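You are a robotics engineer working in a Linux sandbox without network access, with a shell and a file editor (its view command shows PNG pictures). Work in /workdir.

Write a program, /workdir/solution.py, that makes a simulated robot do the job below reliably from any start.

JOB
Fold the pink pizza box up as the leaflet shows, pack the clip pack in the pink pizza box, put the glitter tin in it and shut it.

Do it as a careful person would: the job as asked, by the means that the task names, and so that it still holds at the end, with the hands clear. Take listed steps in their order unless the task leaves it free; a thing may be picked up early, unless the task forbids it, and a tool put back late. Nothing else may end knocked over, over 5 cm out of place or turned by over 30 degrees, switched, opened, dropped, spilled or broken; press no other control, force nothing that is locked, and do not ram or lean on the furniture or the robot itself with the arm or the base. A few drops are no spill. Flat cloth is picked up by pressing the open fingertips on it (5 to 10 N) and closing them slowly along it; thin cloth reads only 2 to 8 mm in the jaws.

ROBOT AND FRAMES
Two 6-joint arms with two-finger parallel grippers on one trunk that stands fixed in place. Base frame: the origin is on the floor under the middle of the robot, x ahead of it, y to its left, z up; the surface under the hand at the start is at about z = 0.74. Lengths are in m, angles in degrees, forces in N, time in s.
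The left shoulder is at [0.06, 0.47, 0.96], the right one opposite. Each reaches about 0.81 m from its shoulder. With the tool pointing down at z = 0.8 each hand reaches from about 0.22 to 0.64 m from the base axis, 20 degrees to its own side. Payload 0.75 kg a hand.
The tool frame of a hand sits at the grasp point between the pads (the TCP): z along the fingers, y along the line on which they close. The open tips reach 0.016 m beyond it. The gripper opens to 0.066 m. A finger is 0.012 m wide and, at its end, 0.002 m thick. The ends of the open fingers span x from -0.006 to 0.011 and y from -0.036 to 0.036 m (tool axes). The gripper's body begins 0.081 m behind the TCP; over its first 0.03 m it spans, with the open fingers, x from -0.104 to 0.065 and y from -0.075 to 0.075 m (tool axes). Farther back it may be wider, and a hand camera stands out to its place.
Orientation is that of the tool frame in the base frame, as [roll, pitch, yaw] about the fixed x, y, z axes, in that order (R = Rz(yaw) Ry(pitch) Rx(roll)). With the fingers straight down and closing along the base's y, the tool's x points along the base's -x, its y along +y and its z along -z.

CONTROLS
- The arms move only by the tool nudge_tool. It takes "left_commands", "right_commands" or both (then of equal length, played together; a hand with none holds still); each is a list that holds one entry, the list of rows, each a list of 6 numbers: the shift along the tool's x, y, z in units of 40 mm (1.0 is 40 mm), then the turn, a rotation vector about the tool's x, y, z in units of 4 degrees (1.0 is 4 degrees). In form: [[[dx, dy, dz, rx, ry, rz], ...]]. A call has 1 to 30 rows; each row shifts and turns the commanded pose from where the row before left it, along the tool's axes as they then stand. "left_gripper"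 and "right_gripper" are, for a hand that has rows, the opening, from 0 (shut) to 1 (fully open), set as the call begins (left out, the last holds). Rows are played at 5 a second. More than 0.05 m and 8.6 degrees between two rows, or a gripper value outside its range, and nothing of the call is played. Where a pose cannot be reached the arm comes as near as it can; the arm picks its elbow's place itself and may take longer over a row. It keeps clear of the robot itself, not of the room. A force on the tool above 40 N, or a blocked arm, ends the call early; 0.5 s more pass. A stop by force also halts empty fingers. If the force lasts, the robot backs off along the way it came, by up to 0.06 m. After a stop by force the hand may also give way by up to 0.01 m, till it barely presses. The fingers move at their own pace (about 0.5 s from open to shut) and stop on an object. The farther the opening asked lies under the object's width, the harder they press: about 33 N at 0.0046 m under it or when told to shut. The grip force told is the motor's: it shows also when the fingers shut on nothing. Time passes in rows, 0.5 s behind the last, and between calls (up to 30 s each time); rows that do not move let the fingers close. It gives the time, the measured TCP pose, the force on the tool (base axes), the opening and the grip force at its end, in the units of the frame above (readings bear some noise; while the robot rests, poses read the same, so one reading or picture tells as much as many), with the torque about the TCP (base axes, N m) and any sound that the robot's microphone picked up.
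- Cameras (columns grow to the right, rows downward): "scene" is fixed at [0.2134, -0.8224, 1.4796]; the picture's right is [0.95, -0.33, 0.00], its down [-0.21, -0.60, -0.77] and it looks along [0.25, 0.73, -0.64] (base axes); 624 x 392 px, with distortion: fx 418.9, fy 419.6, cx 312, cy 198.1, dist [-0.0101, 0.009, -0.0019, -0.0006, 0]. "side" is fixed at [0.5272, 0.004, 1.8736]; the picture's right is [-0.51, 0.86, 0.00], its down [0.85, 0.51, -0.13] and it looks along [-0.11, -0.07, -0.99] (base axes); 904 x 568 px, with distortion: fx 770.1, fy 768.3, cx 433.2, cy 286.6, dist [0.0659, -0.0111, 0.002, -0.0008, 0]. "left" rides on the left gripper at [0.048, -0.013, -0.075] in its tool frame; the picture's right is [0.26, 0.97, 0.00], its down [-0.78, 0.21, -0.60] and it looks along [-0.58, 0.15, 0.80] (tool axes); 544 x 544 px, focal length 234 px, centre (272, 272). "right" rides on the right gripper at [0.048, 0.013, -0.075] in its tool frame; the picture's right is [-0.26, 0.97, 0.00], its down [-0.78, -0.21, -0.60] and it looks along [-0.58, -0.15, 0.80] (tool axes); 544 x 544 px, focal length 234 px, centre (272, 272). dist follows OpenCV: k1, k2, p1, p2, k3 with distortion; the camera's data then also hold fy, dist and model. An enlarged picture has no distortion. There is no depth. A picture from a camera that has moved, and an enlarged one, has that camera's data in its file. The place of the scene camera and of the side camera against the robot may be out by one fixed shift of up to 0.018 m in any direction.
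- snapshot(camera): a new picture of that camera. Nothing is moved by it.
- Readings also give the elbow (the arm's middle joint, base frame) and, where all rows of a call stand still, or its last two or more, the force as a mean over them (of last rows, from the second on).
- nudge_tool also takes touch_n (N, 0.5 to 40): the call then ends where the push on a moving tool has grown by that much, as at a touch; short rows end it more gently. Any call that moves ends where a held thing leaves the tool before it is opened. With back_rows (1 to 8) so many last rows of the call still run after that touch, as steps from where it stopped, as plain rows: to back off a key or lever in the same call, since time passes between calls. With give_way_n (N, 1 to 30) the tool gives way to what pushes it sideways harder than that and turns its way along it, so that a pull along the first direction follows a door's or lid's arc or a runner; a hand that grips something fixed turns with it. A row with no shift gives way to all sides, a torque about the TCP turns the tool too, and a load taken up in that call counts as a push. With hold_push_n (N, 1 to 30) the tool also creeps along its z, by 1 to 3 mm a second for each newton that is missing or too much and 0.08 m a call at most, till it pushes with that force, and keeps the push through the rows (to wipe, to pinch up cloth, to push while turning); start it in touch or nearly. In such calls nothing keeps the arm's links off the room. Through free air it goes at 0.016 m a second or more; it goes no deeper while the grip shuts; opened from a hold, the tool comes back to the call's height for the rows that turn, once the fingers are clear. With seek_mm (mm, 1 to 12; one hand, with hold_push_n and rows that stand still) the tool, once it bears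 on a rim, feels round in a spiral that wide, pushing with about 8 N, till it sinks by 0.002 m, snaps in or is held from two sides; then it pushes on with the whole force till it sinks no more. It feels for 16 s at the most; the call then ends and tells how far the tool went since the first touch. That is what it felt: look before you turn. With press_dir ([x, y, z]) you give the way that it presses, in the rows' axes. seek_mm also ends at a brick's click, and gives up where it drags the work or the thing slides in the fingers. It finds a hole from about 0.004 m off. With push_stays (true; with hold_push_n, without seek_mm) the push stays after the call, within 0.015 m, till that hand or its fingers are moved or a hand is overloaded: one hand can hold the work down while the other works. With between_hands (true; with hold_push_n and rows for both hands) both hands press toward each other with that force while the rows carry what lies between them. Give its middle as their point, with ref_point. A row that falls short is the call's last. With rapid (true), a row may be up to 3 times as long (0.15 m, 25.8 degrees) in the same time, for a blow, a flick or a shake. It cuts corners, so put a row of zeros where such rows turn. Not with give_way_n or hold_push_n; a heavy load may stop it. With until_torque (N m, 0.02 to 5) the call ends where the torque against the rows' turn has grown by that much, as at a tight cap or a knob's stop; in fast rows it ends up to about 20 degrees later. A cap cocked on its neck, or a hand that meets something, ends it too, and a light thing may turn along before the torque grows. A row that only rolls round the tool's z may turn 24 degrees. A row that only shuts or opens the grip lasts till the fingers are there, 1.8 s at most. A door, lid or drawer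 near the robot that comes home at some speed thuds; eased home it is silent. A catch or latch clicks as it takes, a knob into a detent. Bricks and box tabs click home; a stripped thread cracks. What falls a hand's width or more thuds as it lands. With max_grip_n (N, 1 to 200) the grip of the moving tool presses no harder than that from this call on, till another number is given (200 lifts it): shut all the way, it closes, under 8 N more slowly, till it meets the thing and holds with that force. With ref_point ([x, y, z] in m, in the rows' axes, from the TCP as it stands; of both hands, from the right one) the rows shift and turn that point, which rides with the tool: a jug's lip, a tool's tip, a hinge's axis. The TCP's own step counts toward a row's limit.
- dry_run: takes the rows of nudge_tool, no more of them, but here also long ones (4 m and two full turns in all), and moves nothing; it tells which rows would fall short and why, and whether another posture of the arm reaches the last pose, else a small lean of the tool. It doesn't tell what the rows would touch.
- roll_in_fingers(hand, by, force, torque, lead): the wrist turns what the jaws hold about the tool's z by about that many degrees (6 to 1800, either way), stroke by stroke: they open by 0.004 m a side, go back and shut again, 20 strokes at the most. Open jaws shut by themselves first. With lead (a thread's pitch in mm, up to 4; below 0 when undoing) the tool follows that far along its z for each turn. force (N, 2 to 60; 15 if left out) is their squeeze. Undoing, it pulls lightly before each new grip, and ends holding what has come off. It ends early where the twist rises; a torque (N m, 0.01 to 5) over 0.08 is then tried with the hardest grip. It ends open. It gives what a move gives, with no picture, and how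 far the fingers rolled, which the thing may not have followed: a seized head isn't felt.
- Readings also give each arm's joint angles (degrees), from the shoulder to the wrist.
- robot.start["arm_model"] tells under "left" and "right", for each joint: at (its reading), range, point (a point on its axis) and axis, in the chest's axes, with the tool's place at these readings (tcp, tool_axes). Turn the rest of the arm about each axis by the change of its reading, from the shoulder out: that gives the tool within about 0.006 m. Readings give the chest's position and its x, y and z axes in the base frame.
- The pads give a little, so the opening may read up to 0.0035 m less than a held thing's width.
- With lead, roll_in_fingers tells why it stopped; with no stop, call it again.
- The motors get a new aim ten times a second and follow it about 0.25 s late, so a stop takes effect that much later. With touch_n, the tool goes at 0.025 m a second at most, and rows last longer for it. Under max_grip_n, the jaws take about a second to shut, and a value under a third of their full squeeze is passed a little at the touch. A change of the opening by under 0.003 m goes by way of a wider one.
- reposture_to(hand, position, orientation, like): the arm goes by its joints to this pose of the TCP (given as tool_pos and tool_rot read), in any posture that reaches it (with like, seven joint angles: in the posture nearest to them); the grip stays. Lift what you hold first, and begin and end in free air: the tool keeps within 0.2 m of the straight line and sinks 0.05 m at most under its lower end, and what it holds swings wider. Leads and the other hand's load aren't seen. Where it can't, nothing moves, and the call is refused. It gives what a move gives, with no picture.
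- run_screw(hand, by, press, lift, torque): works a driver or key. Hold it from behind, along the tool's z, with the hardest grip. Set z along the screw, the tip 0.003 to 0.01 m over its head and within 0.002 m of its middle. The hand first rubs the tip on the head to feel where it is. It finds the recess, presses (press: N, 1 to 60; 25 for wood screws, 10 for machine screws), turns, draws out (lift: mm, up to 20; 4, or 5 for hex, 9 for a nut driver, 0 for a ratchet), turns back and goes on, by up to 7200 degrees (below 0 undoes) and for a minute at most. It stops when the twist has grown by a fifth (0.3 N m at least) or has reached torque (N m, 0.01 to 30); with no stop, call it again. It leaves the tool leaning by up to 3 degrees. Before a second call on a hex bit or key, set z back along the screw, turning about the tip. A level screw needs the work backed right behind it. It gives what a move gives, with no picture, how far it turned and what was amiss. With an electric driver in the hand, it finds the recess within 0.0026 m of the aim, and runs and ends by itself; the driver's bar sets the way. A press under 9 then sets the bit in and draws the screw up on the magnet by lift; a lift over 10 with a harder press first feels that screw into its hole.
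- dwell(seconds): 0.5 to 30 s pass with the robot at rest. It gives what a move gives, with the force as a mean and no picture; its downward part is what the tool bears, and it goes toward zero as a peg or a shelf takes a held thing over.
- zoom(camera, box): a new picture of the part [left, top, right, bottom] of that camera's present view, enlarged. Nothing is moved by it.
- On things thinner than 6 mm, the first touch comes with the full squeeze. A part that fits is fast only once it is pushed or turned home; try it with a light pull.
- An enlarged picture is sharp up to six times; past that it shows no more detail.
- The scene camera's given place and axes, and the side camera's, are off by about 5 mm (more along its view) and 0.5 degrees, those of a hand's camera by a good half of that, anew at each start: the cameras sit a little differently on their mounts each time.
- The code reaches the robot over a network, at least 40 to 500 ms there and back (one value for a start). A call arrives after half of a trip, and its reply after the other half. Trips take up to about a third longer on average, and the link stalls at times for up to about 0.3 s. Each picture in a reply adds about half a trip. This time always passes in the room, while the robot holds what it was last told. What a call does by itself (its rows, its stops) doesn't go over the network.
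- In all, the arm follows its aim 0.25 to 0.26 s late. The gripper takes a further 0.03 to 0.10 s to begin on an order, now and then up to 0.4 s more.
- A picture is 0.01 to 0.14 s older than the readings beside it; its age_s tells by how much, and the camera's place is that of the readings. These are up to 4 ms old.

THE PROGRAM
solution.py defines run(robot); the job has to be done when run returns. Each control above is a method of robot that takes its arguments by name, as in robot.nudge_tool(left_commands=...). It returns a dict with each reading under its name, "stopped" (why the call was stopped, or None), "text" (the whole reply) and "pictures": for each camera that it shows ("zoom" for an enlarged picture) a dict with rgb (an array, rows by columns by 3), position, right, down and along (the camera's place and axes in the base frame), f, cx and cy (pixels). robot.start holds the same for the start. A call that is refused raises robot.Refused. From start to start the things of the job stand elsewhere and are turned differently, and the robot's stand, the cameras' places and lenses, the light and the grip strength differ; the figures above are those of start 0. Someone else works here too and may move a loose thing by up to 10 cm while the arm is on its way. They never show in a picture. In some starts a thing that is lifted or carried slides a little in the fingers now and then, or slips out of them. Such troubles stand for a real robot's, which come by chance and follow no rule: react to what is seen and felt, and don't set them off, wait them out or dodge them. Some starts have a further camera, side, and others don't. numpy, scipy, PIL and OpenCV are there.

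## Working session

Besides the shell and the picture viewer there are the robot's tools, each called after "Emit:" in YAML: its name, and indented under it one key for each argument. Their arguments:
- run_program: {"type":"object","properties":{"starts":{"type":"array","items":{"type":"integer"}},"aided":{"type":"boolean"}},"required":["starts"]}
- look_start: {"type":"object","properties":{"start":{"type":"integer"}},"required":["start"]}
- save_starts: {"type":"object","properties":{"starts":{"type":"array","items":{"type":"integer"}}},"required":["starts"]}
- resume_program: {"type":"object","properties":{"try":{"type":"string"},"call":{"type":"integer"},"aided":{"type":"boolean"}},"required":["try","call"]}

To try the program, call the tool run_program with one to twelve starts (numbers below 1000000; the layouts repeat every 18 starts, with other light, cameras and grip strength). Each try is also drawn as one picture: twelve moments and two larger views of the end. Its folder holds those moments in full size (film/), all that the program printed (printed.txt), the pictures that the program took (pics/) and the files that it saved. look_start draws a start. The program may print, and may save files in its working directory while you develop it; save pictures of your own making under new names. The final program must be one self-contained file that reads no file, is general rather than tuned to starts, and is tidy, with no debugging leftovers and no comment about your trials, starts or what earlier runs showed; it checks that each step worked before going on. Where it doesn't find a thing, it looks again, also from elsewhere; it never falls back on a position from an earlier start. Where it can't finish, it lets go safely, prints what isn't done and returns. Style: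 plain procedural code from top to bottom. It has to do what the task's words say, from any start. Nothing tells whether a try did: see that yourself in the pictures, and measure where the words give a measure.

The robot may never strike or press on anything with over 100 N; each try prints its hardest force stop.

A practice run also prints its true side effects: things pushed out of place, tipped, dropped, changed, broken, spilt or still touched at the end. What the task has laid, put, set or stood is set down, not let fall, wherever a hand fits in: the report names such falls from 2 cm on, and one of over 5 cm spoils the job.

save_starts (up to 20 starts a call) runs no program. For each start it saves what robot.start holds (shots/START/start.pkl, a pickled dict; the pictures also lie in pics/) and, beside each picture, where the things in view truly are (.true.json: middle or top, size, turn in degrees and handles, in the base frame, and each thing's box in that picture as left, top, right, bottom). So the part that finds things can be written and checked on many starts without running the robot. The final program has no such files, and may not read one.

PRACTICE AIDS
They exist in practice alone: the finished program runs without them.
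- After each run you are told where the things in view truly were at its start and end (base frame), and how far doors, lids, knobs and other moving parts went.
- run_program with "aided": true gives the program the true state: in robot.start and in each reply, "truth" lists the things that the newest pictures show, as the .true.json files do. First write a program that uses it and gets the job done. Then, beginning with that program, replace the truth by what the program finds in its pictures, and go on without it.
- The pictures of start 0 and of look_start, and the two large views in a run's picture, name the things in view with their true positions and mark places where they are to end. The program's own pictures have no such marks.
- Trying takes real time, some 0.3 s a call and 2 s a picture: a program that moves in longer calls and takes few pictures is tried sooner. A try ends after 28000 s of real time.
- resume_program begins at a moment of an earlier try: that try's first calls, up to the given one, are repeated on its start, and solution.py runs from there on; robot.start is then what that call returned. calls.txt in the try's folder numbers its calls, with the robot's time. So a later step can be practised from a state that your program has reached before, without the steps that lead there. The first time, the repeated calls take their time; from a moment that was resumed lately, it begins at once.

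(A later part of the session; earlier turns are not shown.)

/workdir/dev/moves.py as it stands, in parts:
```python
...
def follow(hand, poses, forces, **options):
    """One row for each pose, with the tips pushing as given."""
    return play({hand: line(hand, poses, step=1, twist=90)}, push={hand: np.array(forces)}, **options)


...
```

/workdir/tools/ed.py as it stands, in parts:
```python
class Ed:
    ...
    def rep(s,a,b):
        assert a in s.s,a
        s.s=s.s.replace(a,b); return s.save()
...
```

```bash
cd /workdir && cat dev/job.py dev/dbg.py dev/cal0.py
```

```text
import os
def glide(x,y=-.12): slide('left',[x,y,0],0); look('right'); say('glide')
def place():
    goal=np.array([.355,-.15,0])
    for _ in range(3):
        drag(goal.copy()); look('left','right'); say('drag')
        if (np.abs(BOX['pose']-goal)<[.012,.015,.04]).all(): break
def far_side():
    park('left'); crease('right','inner',-40,10); park('right'); look('right'); pin('left',0,130); crease('right','far',-60,81)
def near_side():
    slide('left',[.395,-.14,0],16); look('right'); say('tow'); crease('right','near',-60,81)
def front_ears():
    park('left')
    for s in('near','far'):
        look('left'); grasp_side('right',s); look('left'); fold_ear('left',s,1,158); look('left',expect={s+' front ear':82}); let_go('right',.04,.09); say('seen','left')
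def front_up():
    pin('right',0,-45,45); look('left')
    raise_front('left'); look('left',expect={'front':32,'top':14,'inner':14}); say('seen','left')
    park('left'); slide('right',[.335,-.105,0],16); look('left'); say('tow')
def front_roll():
    roll_front('left'); park('right'); look('left',expect={'front':90,'top':90,'inner':90,'far':90,'near':90,'far front ear':90,'near front ear':90}); say('seen','left')
    if BOX['angles']['front']<80: raise GiveUp('front')
def back_ears():
    grasp_front('left')
    for s in('far','near'):
        glide(.40 if s=='near' else .36)
        fold_ear('right',s,-1,165); look('right',expect={s+' back ear':87}); say('seen','right')
def wings():
    g=[84,84,90][VAR%3]
    crease('right','near wing',-270,g); crease('right','flap',0,[72,90][VAR%2])
    glide(.36); crease('right','far wing',-270,g); glide(.40)
def back_up():
    WORLD['wing']=[10,20][VAR//2%2]
    lift_lid('right'); look('left',expect={'back':20,'lid':6}); say('seen'); raise_back('right'); look('right','left',expect={'back':43,'lid':9}); say('seen','right')
def goods():
    slide('left',[.39,-.09,0],0); let_go('left',.03,.15); look('left')
    T={t['name']:t for t in WORLD['things']}; c=T['clip pack']
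    stow('left',np.array(c['centre']),[c['yaw']+90,c['yaw']-90],.05,[((42,15),-90),((-42,15),-90)])
    stow('left',np.array(T['glitter tin']['centre']),range(-135,90,45),.053,[((-42*np.sign(local(aimed('left')[0])[0]),35),-60)])
def shut():
    look('left','right'); backstop('left'); shut_lid('right','left'); look('left','right'); say('seen'); WORLD['robot'].dwell(seconds=3); look('left','right'); say('end'); shot('scene')
VAR={'1':0,'2':1,'5':2,'6':3,'15':4,'17':5}.get(os.getcwd().split('start')[-1],0)
def run(robot):
    WORLD.setdefault('things',robot.start.get('truth'))
    stages(robot,[begin,place,far_side,near_side,front_ears,front_up,front_roll,back_ears,wings,back_up,goods,shut])
import pickle, time, base64
np.set_printoptions(precision=1,suppress=True,linewidth=200)
TH=.003
SHORT={'right side':'near','left side':'far','right front ear':'near front ear','left front ear':'far front ear','right back ear':'near back ear','left back ear':'far back ear','front wall':'front','wall top':'top','inner wall':'inner','back wall':'back','lid':'lid','right lid wing':'near wing','left lid wing':'far wing','lid flap':'flap'}
CEN={'base':(0,0),'back':(0,-131.2),'front':(0,131.2),'top':(0,159),'inner':(0,186.4),'lid':(0,-257.4),'far':(126,0),'near':(-126,0),'flap':(0,-379.6),'far back ear':(126,-130.7),'near back ear':(-126,-130.7),'far front ear':(126,132.4),'near front ear':(-126,132.4)}
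def ab(k): return k if ' ' not in k else ''.join(w[0] for w in k.split())
def true_angles(truth=None):
    truth=truth or WORLD['reply'].get('truth',[])
    return {SHORT[t['name'][15:]]:t['now'] for t in truth if 'now' in t and t['name'][15:] in SHORT}
def true_box(truth=None):
    truth=truth or WORLD['reply'].get('truth',[])
    b=[t for t in truth if t['name']=='pink pizza box']
    return (b[0]['centre'],b[0]['yaw'],b[0]['tilt']) if b else None
def true_state(truth,known):
    a={**known,**true_angles(truth)}; b=true_box(truth); ta=true_angles(truth)
    if not b: return None,a
    F=frames([0,0,0],a); A=[(0,0)]; B=[b[0][:2]]
    for t in truth:
        k=SHORT.get(t['name'][15:]); ok=k in CEN; p=k
        while ok and p!='base': ok=p in ta; p=PANELS[p][0]
        if ok: A.append((F[k][0]@np.r_[CEN[k],1.5]+F[k][1])[:2]); B.append(t['centre'][:2])
    y0=np.radians(b[1]+360)%(2*np.pi)-np.pi
    if len(A)<4: return np.r_[b[0][:2],y0],a
    A=np.array(A);B=np.array(B); x=A-A.mean(0); bb=B-B.mean(0)
    y=np.arctan2((x[:,0]*bb[:,1]-x[:,1]*bb[:,0]).sum(),(x*bb).sum()); y=y0+np.clip((y-y0+np.pi)%(2*np.pi)-np.pi,-.01,.01)
    return np.r_[B.mean(0)-turn([0,0,y])[:2,:2]@A.mean(0),y],a
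def local(p):
    b=BOX['pose']; return turn([0,0,-b[2]])@(p-[b[0],b[1],TABLE])*1000
def say(tag,*hands):
    r=WORLD['reply']; s='%-7s t%.0f '%(tag,r['time']); I=lambda v:','.join('%.0f'%x for x in v)
    for h in hands: s+='%s %s e%s F%s w%.1f '%(h[0],I(local(true_pose(h)[0])),I(local(true_pose(h)[0])-local(aimed(h)[0])),I(turn([0,0,-BOX['pose'][2]])@ARM[h]['force']),1000*ARM[h]['width'])
    ta=true_angles(); old=WORLD.setdefault('said',{})
    s+=' '.join(('%s=%.1f' if v<10 else '%s=%.0f')%(ab(k),v) for k,v in sorted(ta.items()) if abs(v-old.get(k,0))>1)
    old.update({k:v for k,v in ta.items() if abs(v-old.get(k,0))>1})
    if true_box(): b=true_box(); s+=' B%d,%d,%.0f'%(*(np.array(b[0][:2])*1000),b[1]%360-180)+(' z%d tilt%d'%(b[0][2]*1000-741,b[2]) if b[2] or b[0][2]>.743 else '')
    s+=' '+' '.join(l for l in r['text'].split('\n') if not l.startswith(('left','right','time','chest','stop')))[:150]
    print(s)
_SERVO=open('servo.pkl','wb')
_LOGF=open('log.txt','w')
def print(*a,_p=print): _p(*a,file=_LOGF,flush=True)
class Counted:
    def __init__(s,r,n): s.r=r; s.n=n; s.start=r.start; s.Refused=r.Refused; s.is_fake=type(r).__name__=='R'
    def __getattr__(s,k):
        def f(**kw):
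            s.n+=1; r=getattr(s.r,k)(**kw)
            if k=='nudge_tool' and not s.is_fake:
                for h in HANDS:
                    if h+'_commands' in kw: pickle.dump(dict(h=h,n=s.n,sent=ARM[h]['sent'],aim=ARM[h]['aim'],lean=ARM[h]['lean'],push=ARM[h]['push'],bias=ARM[h]['bias'],q0=ARM[h]['q'],r={a[len(h)+1:]:b for a,b in r.items() if a.startswith(h)},cut=bool(r['stopped']) or 'out of reach' in r['text']),_SERVO); _SERVO.flush()
            if k=='snapshot' and not s.is_fake: pickle.dump((kw,r['pictures'],r.get('truth'),ARM,BOX),open('snap%03d.pkl'%s.n,'wb'))
            return r
        return f
def checkpoint(name):
    pickle.dump((name,WORLD['robot'].n,ARM,BOX,{k:v for k,v in WORLD.items() if k not in('robot','reply')}),open('cp_%s.pkl'%name,'wb')); print('CP',name,WORLD['robot'].n)
def stages(robot,fs):
    names=[f.__name__ for f in fs]
    if RESUME:
        name,n,a,b,w=pickle.loads(base64.b64decode(RESUME)); ARM.update({h:{'grip':a[h]['width'],**a[h]} for h in a}); BOX.update(b); WORLD.update(w); fs=fs[names.index(name)+1:]
        WORLD['robot']=Counted(robot,n); WORLD['reply']=robot.start
    else: WORLD['robot']=Counted(robot,0)
    for f in fs: f(); checkpoint(f.__name__)
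def shot(*cams):
    for c in cams: WORLD['robot'].snapshot(camera=c)
def look(*hands,expect=None,pose=None):
    R=WORLD['robot']
    if R.is_fake:
        if hasattr(R.r,'state'): BOX['pose'],BOX['angles']=R.r.state(); return
        BOX['angles'].update(expect or {})
        if pose is not None: BOX['pose']=np.array(pose,float)
        return
    for c in hands:
        t=R.snapshot(camera=c).get('truth',[]); p,a=true_state(t,BOX['angles']); BOX['angles']=a
        if p is not None: BOX['pose']=p
def outline():
    S=4; m=np.zeros((700*S,400*S),np.uint8); P=[];N=[]
    for k,v in PANELS.items(): cv2.fillPoly(m,[np.round((np.array(v[3])+[200,450])*S).astype(np.int32)],1)
    for k,v in PANELS.items():
        p=np.array(v[3],float); sg=np.sign(cv2.contourArea(p.astype(np.float32),True))
        for a,b in zip(p,np.roll(p,-1,0)):
            L=np.linalg.norm(b-a)
            if L<8: continue
            n=sg*np.array([b[1]-a[1],a[0]-b[0]])/L
            for t in np.linspace(3/L,1-3/L,int(L/5)+1):
                q=a+(b-a)*t; o=[((q+n*d+[200,450])*S).astype(int) for d in (1,4,8)]
                if not any(m[c[1],c[0]] for c in o): P.append(q);N.append(n)
    return np.c_[np.array(P)/1000,np.full(len(P),TH)],np.c_[N,np.zeros(len(P))]
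OP,ON=outline()
def moved(p,x):
    R=turn(x[3:]); q=dict(p); q['position']=np.array(p['position'])+x[:3]
    for k in ('right','down','along'): q[k]=R@np.array(p[k])
    return q
def fit_cam(p,box):
    Rb=turn([0,0,box[2]]); W=OP@Rb.T+[box[0],box[1],TABLE]; N=ON@Rb.T
    im=p['rgb'].astype(np.float32); pk=cv2.GaussianBlur(im[...,0]-im[...,1],(0,0),0.7); lum=im.max(2); x=np.zeros(6)
    for rng in (45,30,20,12,8,5,3,3):
        c=moved(p,x); a=project(c,W); t=project(c,W+np.cross(N,[0,0,1])*1e-3)-a; n=np.c_[t[:,1],-t[:,0]]; n/=np.linalg.norm(n,axis=1)[:,None]+1e-9
        n*=np.sign((n*(project(c,W+N*1e-3)-a)).sum(1))[:,None]
        s=np.arange(-rng-3,rng+3.1,.5); m=(a[:,None]+n[:,None]*s[None,:,None]-0.5).astype(np.float32)
        v=cv2.remap(pk,m[...,0],m[...,1],cv2.INTER_LINEAR,borderMode=cv2.BORDER_REPLICATE); l=cv2.remap(lum,m[...,0],m[...,1],cv2.INTER_LINEAR)
        g=(v[:,4:-8]-v[:,8:-4])*(l[:,12:]>55)*(v[:,:-12]>20)*(v[:,12:]<10); k=g.argmax(1).clip(1,g.shape[1]-2); I=np.arange(len(k))
        den=g[I,k-1]-2*g[I,k]+g[I,k+1]; d=s[6:-6][k]+.25*np.clip((g[I,k-1]-g[I,k+1])/np.minimum(den,-1e-3),-2,2)
        ok=(g[I,k]>10)&(a>4).all(1)&(a<540).all(1)
        J=np.stack([((project(moved(p,x+e*1e-4),W)-a)*n).sum(1)/1e-4 for e in np.eye(6)],1)[ok]; d=d[ok]; dx=np.zeros(6)
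        Pi=np.diag(1/np.array([.02]*3+[.1]*3)**2)*max(1,rng/2)**2
        for it in range(8):
            w=1/(1+((d-J@dx)/(rng/6))**2); H=(J.T*w)@J+Pi; dx=np.linalg.solve(H,(J.T*w)@d-Pi@x)
        x=x+dx
    return x,ok.sum(),np.median(np.abs(d-J@dx)),np.linalg.inv(H)*.3**2
def camera_of(hand,pic,q):
    p,R=chain(hand,q)[:2]; P,T=true_pose(hand,q); m=ARM[hand]['mount']; M=T@turn(m[3:])@R.T
    c=dict(pic); c['position']=P+T@(R.T@(np.array(pic['position'])-p)+m[:3])
    for k in ('right','down','along'): c[k]=M@np.array(pic[k])
    return c
def calibrate0():
    box=BOX['pose']; c=np.array([box[0],box[1],TABLE]); shots={h:[] for h in HANDS}
    for k,(dx,dy,z,tilt,roll) in enumerate([(0,.2,.2,0,0),(.05,.16,.17,15,70),(-.02,.22,.14,20,-60),(.06,.16,.2,-8,20),(0,.16,.12,25,140),(0.02,.2,.16,0,-130)]):
        g={}
        for h in HANDS:
            p=np.array([.36+dx,(SIDE[h]*dy-.04 if h=='right' else dy-.05),TABLE+z]); g[h]=(p,leaning(h,p,tilt,roll))
        for h in HANDS: jump(h,posture(h,g[h]))
        for h in HANDS:
            pic=WORLD['robot'].snapshot(camera=h)['pictures'][h]; x,n,res,C=fit_cam(pic,box)
            0 and print(h,k,n,'%.2f'%res,np.degrees(ARM[h]['aim']-ARM[h]['q'])*10)
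            if n>60 and res<.25: shots[h].append((pic,ARM[h]['q'].copy(),moved(pic,x),C+np.diag([.0004]*3+[.001]*3)**2))
    pr=np.r_[[.03]*6,[.003]*3,[.005]*3,[.002]*3,[.003]*3]
    for h in HANDS:
        def res(x):
            ARM[h].update(offset=x[:6],mount=x[6:12],foot=x[12:]); out=[x/pr]
            for pic,q,m,C in shots[h]:
                c=camera_of(h,pic,q); A=np.array([c[k] for k in('right','down','along')]); B=np.array([m[k] for k in('right','down','along')])
                out.append(np.linalg.solve(np.linalg.cholesky(C),np.r_[c['position']-m['position'],turn_of(A.T@B)]))
            return np.hstack(out)
        x=np.zeros(18)
        for it in range(4):
            r=res(x); J=np.stack([(res(x+e*1e-5)-r)/1e-5 for e in np.eye(18)],1); x=x-np.linalg.lstsq(J,r,rcond=None)[0]
        r=res(x); print(h,'off',np.degrees(x[:6]),'mount',x[6:9]*1000,np.degrees(x[9:12]),'foot',x[12:15]*1000,np.degrees(x[15:]),'chi %.2f'%r[18:].std())
def begin():
    robot=WORLD['robot']; set_up(robot); BOX['pose'],BOX['angles']=true_state(robot.start['truth'],{})
    for h in HANDS:
        p=np.array([.33,SIDE[h]*.2,.98]); jump(h,posture(h,(p,leaning(h,p,0))))
    if not robot.is_fake: calibrate0()
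```

```bash
cd /workdir && sed -n 1,250p dev/moves.py
```

```text
TOP_ROLL = 40.0
# Distance from the lid's hinge, angle of the back wall and of the lid, tilt of the tool, forward and downward force.
LID_STATES = [(120, 60, 28, 50, 1, 0), (60, 64, 24, 50, 2, 0), (24, 68, 20, 50, 2, 0), (24, 80, 22, 50, 2, 0),
              (24, 91, 27, 48, 3, 1), (25, 92, 42, 44, 3, 4), (30, 91, 54, 40, 3, 4), (50, 90, 62, 36, 3, 3),
              (80, 90, 67, 32, 2, 2), (115, 90, 71, 30, 1, 1.5), (150, 90, 74, 30, 1, 1), (150, 90, 84, 30, 0, 2),
              (160, 90, 90, 30, 0, 10)]


def lifted(pose, height):
    return np.array([pose[0][0], pose[0][1], max(pose[0][2], TABLE + height)]), pose[1]


def rise(hand, height):
    """Take the load off the tips and lift them to this height over the table."""
    p, R = lifted(aimed(hand), height)
    if aimed(hand)[0][2] < TABLE + height - 0.005:
        back = next((d for d in (0, 0.01, 0.02) if joints_for(hand, (p - radial(hand, p) * d, R), ARM[hand]['aim'])[1] < 0.0005), 0.03)
        move(hand, [(p - radial(hand, p) * back, R)], step=0.025, push=np.zeros((1, 3)))


def fly(hand, pose, height=0.11):
    """Bring the hand through free air to this height over a pose."""
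    rise(hand, height)
    q = posture(hand, lifted(pose, height))
    if q is None:
        raise GiveUp('the %s hand cannot reach %s' % (hand, np.round(pose[0], 3)))
    jump(hand, q)


def park(hand):
    point = np.array([0.33, SIDE[hand] * 0.3 - 0.1, TABLE + 0.18])
    fly(hand, (point, leaning(hand, point, 15)))


def tip_down(R):
    """How far the lowest corner of the fingertips lies under their middle."""
    return 0.001 * abs(R[2, 2]) + 0.005 * abs(R[2, 0]) + 0.002 * abs(R[2, 1])


def hold(hand, point, R, force=18, width=0.05):
    """Press the fingertips on flat card."""
    pose = (point + EZ * tip_down(R), R)
    fly(hand, pose)
    move(hand, [(pose[0] + EZ * 0.015, R), (pose[0] + EZ * 0.005, R), pose], step=0.03, grip=width)
    move(hand, [pose], push=[0, 0, -force])


def drag(goal):
    """Slide and turn the blank to a pose, with the shut fingertips of both hands pressed on it."""
    start, spots, paths, pushes = BOX['pose'].copy(), {}, {}, {}
    count = int(2 + (np.linalg.norm(goal[:2] - start[:2]) + 0.3 * abs(goal[2] - start[2])) / 0.012)
    for hand, v in (('left', 130), ('right', -230)):
        choices = []
        for u in range(-75, 90, 25):
            points = [turn([0, 0, pose[2]]) @ [u / 1000, v / 1000, 0.003] + [*pose[:2], TABLE] for pose in np.linspace(start, goal, count + 1)]
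            for tilt in (5, 15, 25, 45):
                R = leaning(hand, points[0], tilt, 0, -15 * SIDE[hand])
                cost = np.mean([abs(point[0] - 0.36) for point in (points[0], points[-1])]) * 8 + abs(tilt - 18) / 80
                choices.append(([(point + EZ * tip_down(R), R) for point in points], cost))
        spots[hand] = easiest(hand, choices, alone=True)
        hold(hand, spots[hand][0][0] - EZ * tip_down(spots[hand][0][1]), spots[hand][0][1], 12, 0)
    for hand in HANDS:
        paths[hand] = line(hand, spots[hand][1:], step=1)
        pull = spots[hand][-1][0] - spots[hand][0][0]
        pushes[hand] = np.tile(5 * pull / (np.linalg.norm(pull) + 0.005) - 12 * EZ, (count, 1))
    play(paths, push=pushes)
    BOX['pose'] = goal
    play({hand: line(hand, [lifted(aimed(hand), 0.11)], step=0.025) for hand in HANDS},
         push={hand: np.zeros((1, 3)) for hand in HANDS})


def jaws(inner, out, R, roll, width):
    """Pose with the inner fingertip at a point and the tool rolled about it, so that the outer fingertip lifts."""
    spin = about(cross(out, EZ), roll)
    return inner + spin @ out * width / 2, spin @ R


def set_after(angle):
    """The angle at which a crease stays after it was bent this far."""
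    return max(0.0, 0.58 * (angle - 14))


def stroke_plan(length, rest, inset, goal):
    """Flap angle, roll and opening, degree by degree, while the outer finger carries a flap's edge round its hinge."""
    steps, depth = [], length * np.sin(np.radians(rest))
    for angle in np.arange(rest, goal + 1):
        x, z = inset + length * np.cos(np.radians(angle)), length * np.sin(np.radians(angle))
        roll = np.degrees(np.arctan2(z, x) - np.arcsin(min(1, depth / np.hypot(x, z))))
        roll = min(TOP_ROLL, max(roll, TOP_ROLL * (angle - rest) / max(100 - rest, 35), steps[-1][1] if steps else 0))
        width = x * np.cos(np.radians(roll)) + z * np.sin(np.radians(roll))
        if width < 0.002:
            break
        if angle - roll > 90:
            width = inset * np.sin(np.radians(angle)) / np.sin(np.radians(angle - roll))
        steps.append((angle, roll, width))
        if roll == TOP_ROLL and angle < 84:
            break
    return np.array(steps)


def stroke(hand, hinge, out, R, length, rest, goal, press, deeper):
    """One stroke, with the inner fingertip standing on the card while the outer one carries the flap's edge."""
    inset = 0.007 if rest < 5 else min(0.058 - length * np.cos(np.radians(rest)), length + 0.002)
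    inner = hinge - out * inset + EZ * (0.003 + tip_down(R))
    steps = stroke_plan(length, rest, inset, min(goal, 38) if rest < 2 else goal)
    wide = min(0.066, steps[0, 2] + 0.009)
    level, dip = -np.degrees((np.array([0.0019, 0.0043]) + deeper) / steps[0, 2])
    move(hand, [jaws(inner + EZ * 0.012, out, R, level, wide)], step=0.02, twist=7.5, grip=wide, max_grip_n=200)
    poses = [jaws(inner + EZ * height, out, R, level, wide) for height in (0.005, 0.001, 0, 0)]
    if not (move(hand, poses, push=np.outer([0, 0, -10, -press], EZ))
            and move(hand, [jaws(inner, out, R, level, steps[0, 2])], grip=steps[0, 2] - (0.016 if rest < 12 else 0.008), max_grip_n=12, rest=1 + (rest < 5))):
        return rest
    say('grip%.0f' % (steps[0, 2] * 1000), hand)
    shift, done = ARM[hand]['width'] - steps[0, 2] - 0.002, 0
    if rest > 12:
        shift = max(shift, -0.005)
    upright = int(np.argmax(steps[:, 1] > steps[-1, 1] - 0.1))
    ends = [upright] + [int(k) for k in np.linspace(upright, len(steps) - 1, 1 + int(np.ceil((len(steps) - upright - 4) / 28)))[1:]]
    for end in ends:
        if shift < -0.011:
            break
        rows = np.linspace(done, end, 3 if done else 7).astype(int)[1:]
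        poses = [jaws(inner, out, R, steps[k, 1], steps[k, 2] + shift) for k in rows]
        if rest < 5:
            poses = [jaws(inner, out, R, roll, steps[0, 2] + shift) for roll in (dip, dip, dip + 3)] + poses
        if not move(hand, poses, twist=8.4, grip=min(ARM[hand]['grip'], steps[end, 2] + shift - 0.006), max_grip_n=12 if rest < 5 else 15):
            WORLD['cut'] = True
            break
        done = end
        say('a%.0f r%.0f w%.0f' % (*steps[end, :2], steps[end, 2] * 1000), hand)
        if ARM[hand]['width'] > steps[end, 2] + shift + 0.005:
            break
    roll = np.degrees(np.arcsin(-true_pose(hand)[1][:, 2] @ -out))
    move(hand, [jaws(inner, out, R, roll, ARM[hand]['width'])], push=[0, 0, -7], max_grip_n=6)
    say('ease', hand)
    move(hand, [jaws(inner, out, R, roll * part, 0.066) for part in (0.8, 0.6)], step=0.04, twist=8.4, grip=0.066)
    say('open', hand)
    move(hand, [jaws(inner + EZ * 0.008, out, R, roll * 0.4, 0.066), jaws(inner + EZ * 0.05, out, R, 0, 0.066)],
         step=0.03, twist=8.4, push=np.zeros((1, 3)), max_grip_n=200)
    return steps[done, 0]


def crease(hand, name, spot, goal):
    """Bend a flat-lying flap up, stroke by stroke, until it stays at the goal angle."""
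    point, axis, outline = PANELS[name][1:]
    outward = np.array([-axis[1], axis[0]])
    length = max((np.array(outline) - point) @ outward) / 1000 - 0.003 * (name == 'inner')
    place = np.array(point) + spot * np.abs(axis)
    out, along = way(*outward, 0), way(*axis, 0)
    tools = [(tilt, side) for tilt in (0, 0.15, -0.15, 0.3, -0.3, 0.45, -0.45) for side in (1, -1)]
    choices = [([jaws(at(*place, 3) - out * 0.01, out, tool_axes(along * tilt - EZ, along * side), roll, 0.055)
                 for roll in range(-2, 44, 5)], abs(tilt)) for tilt, side in tools]
    best = easiest(hand, choices)
    tilt, side = tools[[poses is best for poses, _ in choices].index(True)]
    fly(hand, (at(*place, 0), tool_axes(along * tilt - EZ, along * side)), 0.06)
    expected = 0
    away = (at(*place, 0) - ARM[hand]['points'][1]) * [1, 1, 0]
    press = 25 - max(0, -out @ unit(away)) * 0.3 / (away @ away)*2
    depths = [0, 0.001, 0, 0.002, -0.0008, 0.001, 0.003, 0, 0, 0, 0]
    for _ in range(10):
        look(hand, expect={name: expected}); say('SEEN', hand)
        if BOX['angles'][name] + BOX['angles']['top'] * (name == 'inner') > goal:
            return
        out, along = way(*outward, 0), way(*axis, 0)
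        R = tool_axes(along * tilt - EZ, along * side)
        rest = max(0, BOX['angles'][name] + BOX['angles']['top'] * (name == 'inner'))
        expected = max(expected, set_after(stroke(hand, at(*place, 0), out, R, length, rest, min(176, goal / 0.58 + 32), press - 4 * (rest > 12), depths.pop(0) * (rest < 5))))
        if WORLD.pop('cut', False): press -= 3


def follow(hand, poses, forces, **options):
    """One row for each pose, with the tips pushing as given."""
    return play({hand: line(hand, poses, step=1, twist=90)}, push={hand: np.array(forces)}, **options)


def spring_moment(angle):
    """Moment (N m) with which a long crease resists on its way to this angle."""
    return 0.22 * np.radians(min(angle, 8 + 0.42 * angle))


def against(point, normal, R, depth):
    """Pose at which the shut fingers touch a point from behind the normal, this far up from their tips."""
    n = R.T @ normal
    n[2] = 0
    n = unit(n)
    reach = abs(n[1]) * (0.002 + 0.41 * depth) + abs(n[0]) * (0.005 + (0.2 if n[0] > 0 else 0.38) * depth)
    return point + R @ (EZ * depth - n * reach), R


# Balls that cover the gripper's body, cameras and wrist: x, y, z from the fingertips and radius, in mm.
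BULK = np.array([[0, 60, -102, 27], [0, -60, -102, 27], [0, 0, -90, 38], [42, 0, -100, 28], [-65, 0, -132, 33],
                 [-103, 0, -132, 33], [-5, 0, -160, 48], [0, 0, -216, 48], [0, 0, -45, 36]]) / 1000


def balls(pose):
    return BULK[:, :3] @ pose[1].T + pose[0]


def room(hand, pose, alone=False):
    """The least gap between the hand's body and the other hand, the table or the robot's stand."""
    mine, radii = balls(pose), BULK[:, 3]
    other = balls(aimed(HANDS[hand == 'left']))
    between = np.linalg.norm(mine[:, None] - other, axis=2) - radii[:, None] - radii
    stand = np.maximum(mine[:, 0] - 0.156, mine[:, 2] - 0.9) - radii
    return min(between.min() - 0.015 + alone, stand.min(), (mine[:-1, 2] - radii[:-1]).min() - TABLE + 0.01)


def easiest(hand, choices, shared=None, alone=False):
    """Of several lists of poses, each with a cost, the one that suits the arm best."""
    best, chosen = -1.0, None
    for poses, cost in sorted(choices, key=lambda choice: choice[1]):
        some = poses[::max(1, len(poses) // 4)] + poses[-1:]
        score = min(1, min(room(hand, pose, alone) for pose in poses[:shared]) / 0.015) - cost
        if score > best:
            score = min(score, ease(hand, some) - cost)
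        if score > best:
            best, chosen = score, poses
    if chosen is None:
        for poses, cost in choices[:6]: print(np.array([room(hand, p) * 1000 for p in poses]), np.array([ease(hand, [p]) for p in poses]), [np.degrees(posture(hand, p)).round() for p in (poses[0], poses[-1]) if posture(hand, p) is not None])
        raise GiveUp('the %s hand cannot reach the box' % hand)
    print('easiest', hand, [c[0] is chosen for c in choices].index(True), '%.2f' % best)
    return chosen


def pin(hand, u, v, lean=35, force=20):
    """Hold the blank still with the open fingertips, the hand leaning out of the other one's way."""
    point = at(u, v, 3)
    choices = []
    for tilt in (25, 35, 45):
        for skew in (0, 25, -25):
            R = leaning(hand, point, tilt, 0, skew)
            choices.append(([(point, R)], abs(skew - SIDE[hand] * -25) / 200 + abs(tilt - lean) / 100))
    hold(hand, point, easiest(hand, choices)[0][1], force, 0.066)


def fold_ear(hand, side, end, goal):
    """Sweep an ear round its hinge with the shut fingertips."""
    ear, s = side + (' front ear' if end > 0 else ' back ear'), SIGNS[side]
    angles = np.r_[BOX['angles'].get(ear, 0) - 22, np.linspace(BOX['angles'].get(ear, 0), goal, 11)]
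    edge = [on(ear, (s * 149, end * 138, 0), {ear: angle}) for angle in angles]
    normals = [unit(on(ear, (s * 149, end * 138, 1), {ear: angle}) - point) for angle, point in zip(angles, edge)]
    choices = []
    for tilt in (0, 8, 16, 24, 32, 40):
        for skew in (0, 35, -35):
            for roll in (0, 60, -60, 120, -120):
                R = leaning(hand, edge[5], tilt, roll, skew)
                choices.append(([against(point, normal, R, 0.022) for point, normal in zip(edge, normals)], tilt / 60))
    poses = easiest(hand, choices)
```

```bash
cd /workdir && sed -n 250,460p dev/moves.py; cat dev/s4.py; cat s.sh b.sh lg.sh
```

```text
    poses = easiest(hand, choices)
    fly(hand, poses[0], 0.08)
    move(hand, poses[:1], step=0.025, grip=0)
    follow(hand, poses[1:], [normal * angle / 80 for angle, normal in zip(angles, normals)][1:], rest=1)
    say(ab(ear), hand)
    move(hand, [poses[-3], lifted(poses[-5], 0.09)], step=0.025, push=np.zeros((1, 3)))


def wall_point(distance, front, bend):
    """Point on the outside of the inner wall, and its inward normal, with the front wall and the roll at these angles."""
    angles = {'front': front, 'top': bend / 2, 'inner': bend / 2}
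    point = on('inner', (0, 162.4 + distance, 0), angles)
    return point, unit(on('inner', (0, 162.4 + distance, 1), angles) - point)


def raise_front(hand):
    """Lift the front wall by the raised edge of the inner wall, and let it spring back."""
    bend = BOX['angles']['top'] + BOX['angles']['inner']
    edge = on('inner', (0, 209.5, 0))
    states = [(0, bend), (7, 22), (16, 30), (26, 35), (37, 40), (48, 45), (58, 52), (66, 60), (72, 68)]
    choices = []
    for skew in (0, 15, -15, 30):
        out = about(EZ, skew) @ way(0, -1, 0)
        R = tool_axes(out - EZ * 1.1, -out)
        poses = [against(edge, way(0, -1, 0), R, min(0.012, (edge[2] - TABLE - 0.004) * 0.85))]
        poses.insert(0, (poses[0][0] + way(0, 0.012, 0.002), R))
        poses += [(wall_point(37, front, max(bend, roll))[0] - wall_point(37, front, roll)[1] * 0.004, R) for front, roll in states[1:]]
        choices.append((poses, abs(skew) / 100))
    poses = easiest(hand, choices)
    forces = [np.zeros(3)] + [wall_point(37, *state)[1] * spring_moment(state[0]) / 0.08 for state in states[1:]]
    fly(hand, poses[0], 0.06)
    move(hand, [lifted(poses[0], 0.016), poses[0]], step=0.02, grip=0, rest=1)
    say('under', hand)
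    follow(hand, poses[1:], forces, rest=1)
    say('raised', hand)
    back = poses[-6][0] + way(0, 0.03, 0.03), poses[0][1]
    move(hand, [poses[-3], poses[-5], back], step=0.025, push=np.zeros((1, 3)))


def roll_front(hand):
    """With the leading finger bring the inner wall over the ears and down, then squeeze it against the front wall."""
    inward, width = way(0, -1, 0), 0.046
    front, bend = BOX['angles']['front'], BOX['angles']['top'] + BOX['angles']['inner']
    states = list(np.linspace((front, bend, -28), (62, 58, -28), 4)) + [(67, 76, -28), (69, 94, -28), (70, 110, -24), (72, 122, -16), (74, 134, -8)]
    choices = []
    for side in (1, -1):
        for tilt in (0, 0.15, 0.3, 0.45):
            R = tool_axes(way(tilt, 0, -1), way(side, 0, 0))
            poses = [jaws(wall_point(38, *state[:2])[0], -inward, R, state[2], width + 0.002) for state in states]
            poses.insert(0, (poses[0][0] - inward * 0.02, poses[0][1]))
            poses += [(at(0, 104, 29), R), (at(0, 103, 26), R)]
            choices.append((poses, tilt))
    poses = easiest(hand, choices)
    forces = [wall_point(38, *state[:2])[1] * max(0, state[1] - 30) / 20 for state in states]
    fly(hand, poses[0], 0.1)
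    move(hand, poses[:1], step=0.02, grip=width)
    follow(hand, poses[1:7], forces[:6])
    say('over', hand)
    follow(hand, poses[7:-1], [-EZ * 3.5] * 4, rest=1)
    say('down', hand)
    move(hand, poses[-1:], grip=0.002, max_grip_n=25, push=-EZ * 1, rest=4)
    say('shut', hand)
    move(hand, poses[-1:], grip=0.024, max_grip_n=200, push=np.zeros((1, 3)), rest=1)
    say('open', hand)
    rise(hand, 0.11)


def grasp_wall(hand, choices, press):
    """Take an upright wall between the fingers from above."""
    pose = easiest(hand, choices)[0]
    fly(hand, pose, 0.09)
    move(hand, [(pose[0] - pose[1][:, 2] * 0.035, pose[1]), pose], step=0.02, grip=0.04, max_grip_n=200)
    move(hand, [pose], grip=0, max_grip_n=25, rest=2)
    move(hand, [pose], push=[0, 0, -press])
    say('grasp', hand)


def grasp_front(hand):
    grasp_wall(hand, [([(at(u, 103.2, 30), tool_axes(way(tilt, 0, -1), way(side, 0, 0)))], tilt + abs(u) / 200)
                      for u in (0, -30) for tilt in (0, 0.15, 0.3, 0.45) for side in (1, -1)], 8)


def grasp_side(hand, side):
    grasp_wall(hand, [([(at(SIGNS[side] * 101.5, -10, 34), tool_axes(way(0, tilt, -1), way(0, -1, 0)))], abs(tilt - 0.6))
                      for tilt in (0.7, 0.6, 0.45, 0.3)], 12)


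def let_go(hand, width, height):
    pose = aimed(hand)
    move(hand, [pose], grip=width, max_grip_n=200, push=np.zeros((1, 3)))
    move(hand, [(pose[0] - pose[1][:, 2] * 0.035, pose[1])])
    rise(hand, height)


def lift_lid(hand):
    """Lift the lid by the end of a wing until it stays clear of the table."""
    states = [(0, 0), (5, 3), (12, 8), (20, 12), (28, 16), (36, 19), (44, 22), (50, 24)]
    choices = []
    for share in (0.5, 0.4, 0.3):
        poses = []
        for back, lid in states:
            point = on('near wing', (-114, -315, 1.5), {'back': back, 'lid': lid})
            poses.append((point, about(way(-1, 0, 0), (back + lid) * share) @ tool_axes(-EZ, way(0, -1, 0))))
        choices.append((poses, 0.5 - share))
    poses = easiest(hand, choices)
    fly(hand, poses[0], 0.08)
    move(hand, poses[:1], step=0.02, grip=0.03, max_grip_n=200)
    move(hand, poses[:1], grip=0, max_grip_n=WORLD.get('wing', 10), rest=3)
    say('wing', hand)
    follow(hand, poses[1:], np.zeros((len(poses) - 1, 3)), rest=1)
    say('up', hand)
    follow(hand, poses[-2:2:-1], np.zeros((len(poses) - 4, 3)))
    say('back', hand)
    let_go(hand, 0.03, 0.2)


def lid_point(distance, back, lid):
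    angles = {'back': back, 'lid': lid}
    point = on('lid', (0, -155.8 - distance, 0), angles)
    return point, unit(on('lid', (0, -155.8 - distance, 1), angles) - point)


def backstop(hand):
    """Stand the open fingertips on the table before the front wall, so that the box cannot slide forward."""
    point = at(0, 115, 0)
    choices = [([(point, tool_axes(way(0, -np.tan(np.radians(tilt)), -1) + way(lean, 0, 0), way(0, 1, 0)))], abs(tilt - 38) / 50 + abs(lean))
               for tilt in (30, 38, 46) for lean in (0, -0.1, 0.1)]
    hold(hand, point, easiest(hand, choices)[0][1], 10, 0.066)


def lid_path(hand, count):
    """Poses and forces with which the shut fingertips push the lid over from behind."""
    rest = BOX['angles']['back'], BOX['angles']['lid']
    states = [(185, back, lid, 50, 0, 0) for back, lid in np.linspace(rest, (55, 30), 5)] + LID_STATES[:count]
    choices = []
    for skew in (0, -20, -40):
        out = about(EZ, skew) @ way(0, 1, 0)
        poses = [(lid_point(*state[:3])[0] - lid_point(*state[:3])[1] * 0.004, tool_axes(out * np.tan(np.radians(state[3])) - EZ, out))
                 for state in states]
        under = lid_point(203, *rest)[0] + way(0, 0.012, -0.022)
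        choices.append(([(under - way(0, 0.04, 0), poses[0][1]), (under, poses[0][1])] + poses[1:], -skew / 100))
    return easiest(hand, choices, 12), [np.zeros(3)] + [way(0, state[4], -state[5]) for state in states]


def raise_back(hand):
    poses, forces = lid_path(hand, 5)
    fly(hand, poses[0], 0.2)
    move(hand, poses[:10], step=0.03, grip=0, max_grip_n=200)
    move(hand, poses[10:], step=0.008, push=forces[-1], rest=1)
    say('upright', hand)
    move(hand, poses[-2:4:-1] + [(poses[5][0] - way(0, 0.13, 0), poses[5][1])], step=0.025, push=np.zeros((1, 3)))
    rise(hand, 0.25)


def shut_lid(hand, other):
    """Push the lid over from behind, near its hinge so that the back wall comes upright first, and press it down."""
    poses, forces = lid_path(hand, None)
    fly(hand, poses[0], 0.25)
    move(hand, poses[:10], step=0.03, grip=0, max_grip_n=200)
    say('lid', hand)
    for pose, force in zip(poses[10:-2], forces[10:]):
        move(hand, [pose], step=0.012, push=force)
        say('lid', hand)
    rise(other, 0.075)
    R = aimed(other)[1]
    move(other, [(at(0, 135, 72), R)], grip=0)
    move(other, [(at(0, 91, 72), R)], step=0.012)
    say('guide', other)
    move(hand, [poses[-2]], step=0.008, push=forces[-2], rest=1)
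    say('in', hand)
    move(other, [(at(0, 140, 80), R)])
    move(hand, [poses[-1]], step=0.008, push=forces[-1], rest=2)
    say('press', hand)
    move(hand, [lifted(poses[-1], 0.075)], step=0.008, push=np.zeros(3))
    rise(hand, 0.12)
    say('free', hand)


def slide(hand, goal, press):
    """Slide the box to a pose with the hand that holds it down."""
    p, R = aimed(hand)
    spin = turn([0, 0, goal[2] - BOX['pose'][2]])
    pose = (spin @ (p - at(0, 0, 0)) + [goal[0], goal[1], TABLE], spin @ R)
    pull, held = (pose[0] - p) / (np.linalg.norm(pose[0] - p) + 0.005), ARM[hand]['push']
    move(hand, [pose], step=0.012, twist=3, push=[press * (0.4 * pull - EZ)], rest=1)
    move(hand, [pose], push=held)
    BOX['pose'] = np.array(goal, float)


def stow(hand, centre, yaw, width, spots):
    """Carry a flat thing from the tray into the box."""
    choices = []
    for tilt in (0, 0.15, 0.3, 0.45, 0.6):
        for turned in yaw:
            along = about(EZ, turned) @ EX
            for spot, heading in spots:
                for side in (1, -1):
                    ahead = about(EZ, heading) @ way(1, 0, 0)
                    take = (centre * [1, 1, 0] + EZ * (TABLE + 0.014), tool_axes(along * tilt - EZ, along * side))
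                    put = (at(*spot, 7), tool_axes(ahead * tilt - EZ, ahead * side))
                    choices.append(([take, lifted(take, 0.09), lifted(put, 0.09), put], tilt))
    take, over, above, put = easiest(hand, choices)
    fly(hand, take, 0.08)
    move(hand, [take], step=0.015, grip=0.066, max_grip_n=200, rest=1)
    move(hand, [take], grip=0, max_grip_n=20, rest=3)
    say('take', hand)
    move(hand, [over, above], step=0.025, twist=8)
    move(hand, [put], step=0.015, rest=1)
    say('put', hand)
    move(hand, [put], grip=0.066, max_grip_n=200)
    rise(hand, 0.1)
import os
FR={k:(90,44) for k in('front','top','inner')}; FR.update({'far':(90,74),'near':(90,74),'far front ear':(90,70),'near front ear':(90,70)})
def place():
    w=float(os.environ.get('WING',90))
    WORLD['robot'].r.put([.40,-.13,0],{**FR,'far back ear':87,'near back ear':87,'far wing':w,'near wing':w,'flap':float(os.environ.get('FLAP',94))},True)
def back():
    grasp_front('left'); lift_lid('right'); look(); say('seen'); raise_back('right'); look(); say('seen')
    let_go('left',.03,.15); WORLD['robot'].r.m.body('base').mass+=.06; look(); backstop('left')
    shut_lid('right','left'); WORLD['robot'].dwell(seconds=2)
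def run(robot): stages(robot,[begin,place,back])
#!/bin/bash
cd /workdir; O=${OUT:-/tmp/fake}; mkdir -p $O; cat dev/arm.py dev/box.py dev/dbg.py dev/cal0.py dev/moves.py dev/$1.py > $O/sol.py; echo RESUME=None >> $O/sol.py; SOL=$O/sol.py OMP_NUM_THREADS=1 python3 tools/sim.py 2>&1 | tail -${TL:-70}
#!/bin/bash
cd /workdir; ./mk.sh dev/arm.py dev/box.py dev/dbg.py dev/cal0.py dev/moves.py dev/job.py
#!/bin/bash
cd /workdir; date; n=$(ls runs | tail -1 | cut -d_ -f1); for d in runs/${n}_*; do echo $d; tail -5 $d/printed.txt | cut -c1-200; grep -v ' off \[' $d/log.txt | cut -c1-${1:-170}; done
```

```bash
cd /workdir && OUT=/tmp/f2 WING=86 FLAP=86 ./s.sh s4 | cut -c1-170
```

```text
Traceback (most recent call last):
  File "solution.py", line 880, in raise_back
    poses, forces = lid_path(hand, 5)
                    ~~~~~~~~^^^^^^^^^
  File "solution.py", line 876, in lid_path
    return easiest(hand, choices, 12), [np.zeros(3)] + [way(0, state[4], -state[5]) for state in states]
           ~~~~~~~^^^^^^^^^^^^^^^^^^^
  File "solution.py", line 707, in easiest
    raise GiveUp('the %s hand cannot reach the box' % hand)
GiveUp: the right hand cannot reach the box
CP begin 2
CP place 2
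easiest left 2 0.85
grasp   t12 l 0,105,24 e0,2,-6 F-16,25,11 w8.6 far=90 fbe=87 ffe=90 fw=86 flap=86 front=89 inner=90 near=90 nbe=87 nfe=90 nw=86 top=91 B400,-128,-0
easiest right 0 1.00
wing    t17 r -98,-315,19 e-0,-0,0 F1,-0,10 w2.6  B400,-128,-0
up      t20 r -98,-166,197 e0,-1,-0 F-9,-12,-0 w2.6 back=42 lid=32 nw=90 B399,-128,-0
back    t21 r -98,-279,117 e-0,-0,-1 F11,6,-3 w2.6 back=17 lid=14 B399,-128,-0
seen    t24 back=-0.0 lid=0.4 nw=86 B399,-128,-0
[-37.7 -37.7  59.  128.6 156.1 156.2 146.9  88.5  53.9  57.6  63.3] [1. 1. 1. 1. 1. 1. 1. 1. 1. 1. 1.] [array([-32.,  47., 105.,  45.,  68.,  25.]), a
[-37.7 -37.7  59.  128.6 133.  133.2 133.2  88.5  53.9  57.6  63.3] [1. 1. 1. 1. 1. 1. 1. 1. 1. 1. 1.] [array([-36.,  43., 118.,  61.,  57.,  22.]), a
[-37.7 -37.7  59.   88.5 102.4 102.6  94.8  88.5  53.9  57.6  63.3] [ 1.   1.   1.   1.   1.   1.   1.  -9.   0.4  0.4  0.6] [array([-37.,  40., 130.,
 sim t=24 calls=14 real 6s {}
 end front=89 top=91 inner=90 flap=86 far=90 ffe=90 fbe=87 fw=86 near=90 nfe=90 nbe=87 nw=86
```

```bash
cd /workdir && PYTHONPATH=tools python3 - <<'E'
from ed import Ed
e=Ed('dev/moves.py')
e.rep("states = [(0, 0), (5, 3), (12, 8), (20, 12), (28, 16), (36, 19), (44, 22), (50, 24)]","states = [(0, 0), (5, 3), (12, 8), (20, 12), (28, 16), (36, 19), (44, 21), (52, 23), (60, 25), (68, 27)]")
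e.rep("follow(hand, poses[-2:2:-1], np.zeros((len(poses) - 4, 3)))","follow(hand, poses[-2:3:-1], np.zeros((len(poses) - 5, 3)))")
E
cat tools/ed.py; OUT=/tmp/f2 WING=86 FLAP=86 ./s.sh s4 | cut -c1-170; grep -h -E "^(wing|up|back|seen) " runs/028*/log.txt | cut -c1-160 | tail -20
```

```text
class Ed:
    def __init__(s,f): s.f='/workdir/'+f; s.s=open(s.f).read()
    def rep(s,a,b):
        assert a in s.s,a
        s.s=s.s.replace(a,b); return s.save()
    def sub(s,name,text):
        a=s.s.index('def '+name+'('); import re; m=re.search(r'\n\n\n(?=\S)',s.s[a:]); b=a+m.end() if m else len(s.s)
        s.s=s.s[:a]+(text.strip('\n')+'\n\n\n' if text.strip() else '')+s.s[b:]; return s.save()
    def save(s): open(s.f,'w').write(s.s); return s
Traceback (most recent call last):
  File "solution.py", line 880, in raise_back
    poses, forces = lid_path(hand, 5)
                    ~~~~~~~~^^^^^^^^^
  File "solution.py", line 876, in lid_path
    return easiest(hand, choices, 12), [np.zeros(3)] + [way(0, state[4], -state[5]) for state in states]
           ~~~~~~~^^^^^^^^^^^^^^^^^^^
  File "solution.py", line 707, in easiest
    raise GiveUp('the %s hand cannot reach the box' % hand)
GiveUp: the right hand cannot reach the box
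CP begin 2
CP place 2
easiest left 2 0.85
grasp   t12 l 0,105,24 e0,2,-6 F-16,25,11 w8.6 far=90 fbe=87 ffe=90 fw=86 flap=86 front=89 inner=90 near=90 nbe=87 nfe=90 nw=86 top=91 B400,-128,-0
easiest right 2 -1.00
wing    t17 r -98,-315,19 e-0,-0,0 F1,-0,10 w2.6  B400,-128,-0
up      t20 r -97,-98,205 e1,-4,1 F-9,-14,1 w2.6 back=67 fbe=88 flap=79 lid=21 nbe=88 nw=89 B401,-126,-1
back    t22 r -98,-252,147 e-0,0,-1 F11,7,-1 w2.6 back=30 fbe=87 flap=86 lid=7.8 nbe=87 B401,-127,-0
seen    t25 back=-0.0 lid=0.4 nw=86 B401,-127,-0
[-37.6 -37.6  59.  128.6 156.8 157.1 146.8  88.5  53.9  57.6  63.3] [1. 1. 1. 1. 1. 1. 1. 1. 1. 1. 1.] [array([-32.,  47., 106.,  45.,  68.,  25.]), a
[-37.6 -37.6  59.  128.6 133.8 134.2 134.2  88.5  53.9  57.6  63.3] [1. 1. 1. 1. 1. 1. 1. 1. 1. 1. 1.] [array([-35.,  43., 118.,  62.,  57.,  22.]), a
[-37.6 -37.6  59.   88.9 103.  103.3  94.8  88.5  53.9  57.6  63.3] [ 1.   1.   1.   1.   1.   1.   1.  -9.   0.4  0.4  0.6] [array([-36.,  40., 131.,
 sim t=25 calls=14 real 7s {}
 end front=89 top=91 inner=90 flap=86 far=90 ffe=90 fbe=87 fw=86 near=90 nfe=90 nbe=87 nw=86
seen    t202 l -84,121,88 e2,1,-2 F3,-5,-2 w0.0 near=72 nfe=63 B393,-122,-2 
seen    t241 l 88,115,88 e-1,-0,-2 F6,-5,-1 w0.0 far=66 ffe=71 B363,-126,0 
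seen    t186 l -85,122,88 e-1,-1,-2 F3,-6,-1 w0.0 near=65 nfe=73 B396,-124,1 
seen    t218 l 91,122,88 e-0,1,-2 F4,-4,-1 w0.0 ffe=70 B364,-128,1 
seen    t263 l -3,196,97 e0,1,-2 F1,-2,-2 w0.0 far=65 ffe=71 front=50 inner=17 nfe=73 top=8.0 B362,-145,1 
seen    t280 l 0,110,109 e-1,-1,-1 F1,-1,-2 w23.9 ffe=91 front=58 inner=17 nfe=91 top=70 B362,-153,1 
seen    t293 r 102,-63,90 e-1,-0,-0 F0,-1,-2 w0.0 far=72 front=14 B355,-203,-1 
seen    t305 r -89,-122,89 e1,-0,-1 F1,1,-2 w0.0 nbe=84 B409,-112,1 
wing    t450 r -98,-321,26 e-1,1,-1 F-0,-0,4 w2.3 front=15 nw=91 top=71 B405,-120,1 
up      t454 r -98,-30,199 e0,0,0 F2,2,0 w0.2 back=3.0 far=70 nw=88 top=73 B409,-117,2 
back    t457 r -95,-281,133 e1,-2,1 F0,-0,0 w0.2 flap=84 lid=7.4 B409,-117,2 
seen    t460 r -102,-279,200 e1,-2,-0 F1,-1,-1 w30.0  B409,-117,2 
seen    t536  B392,-43,3 
```

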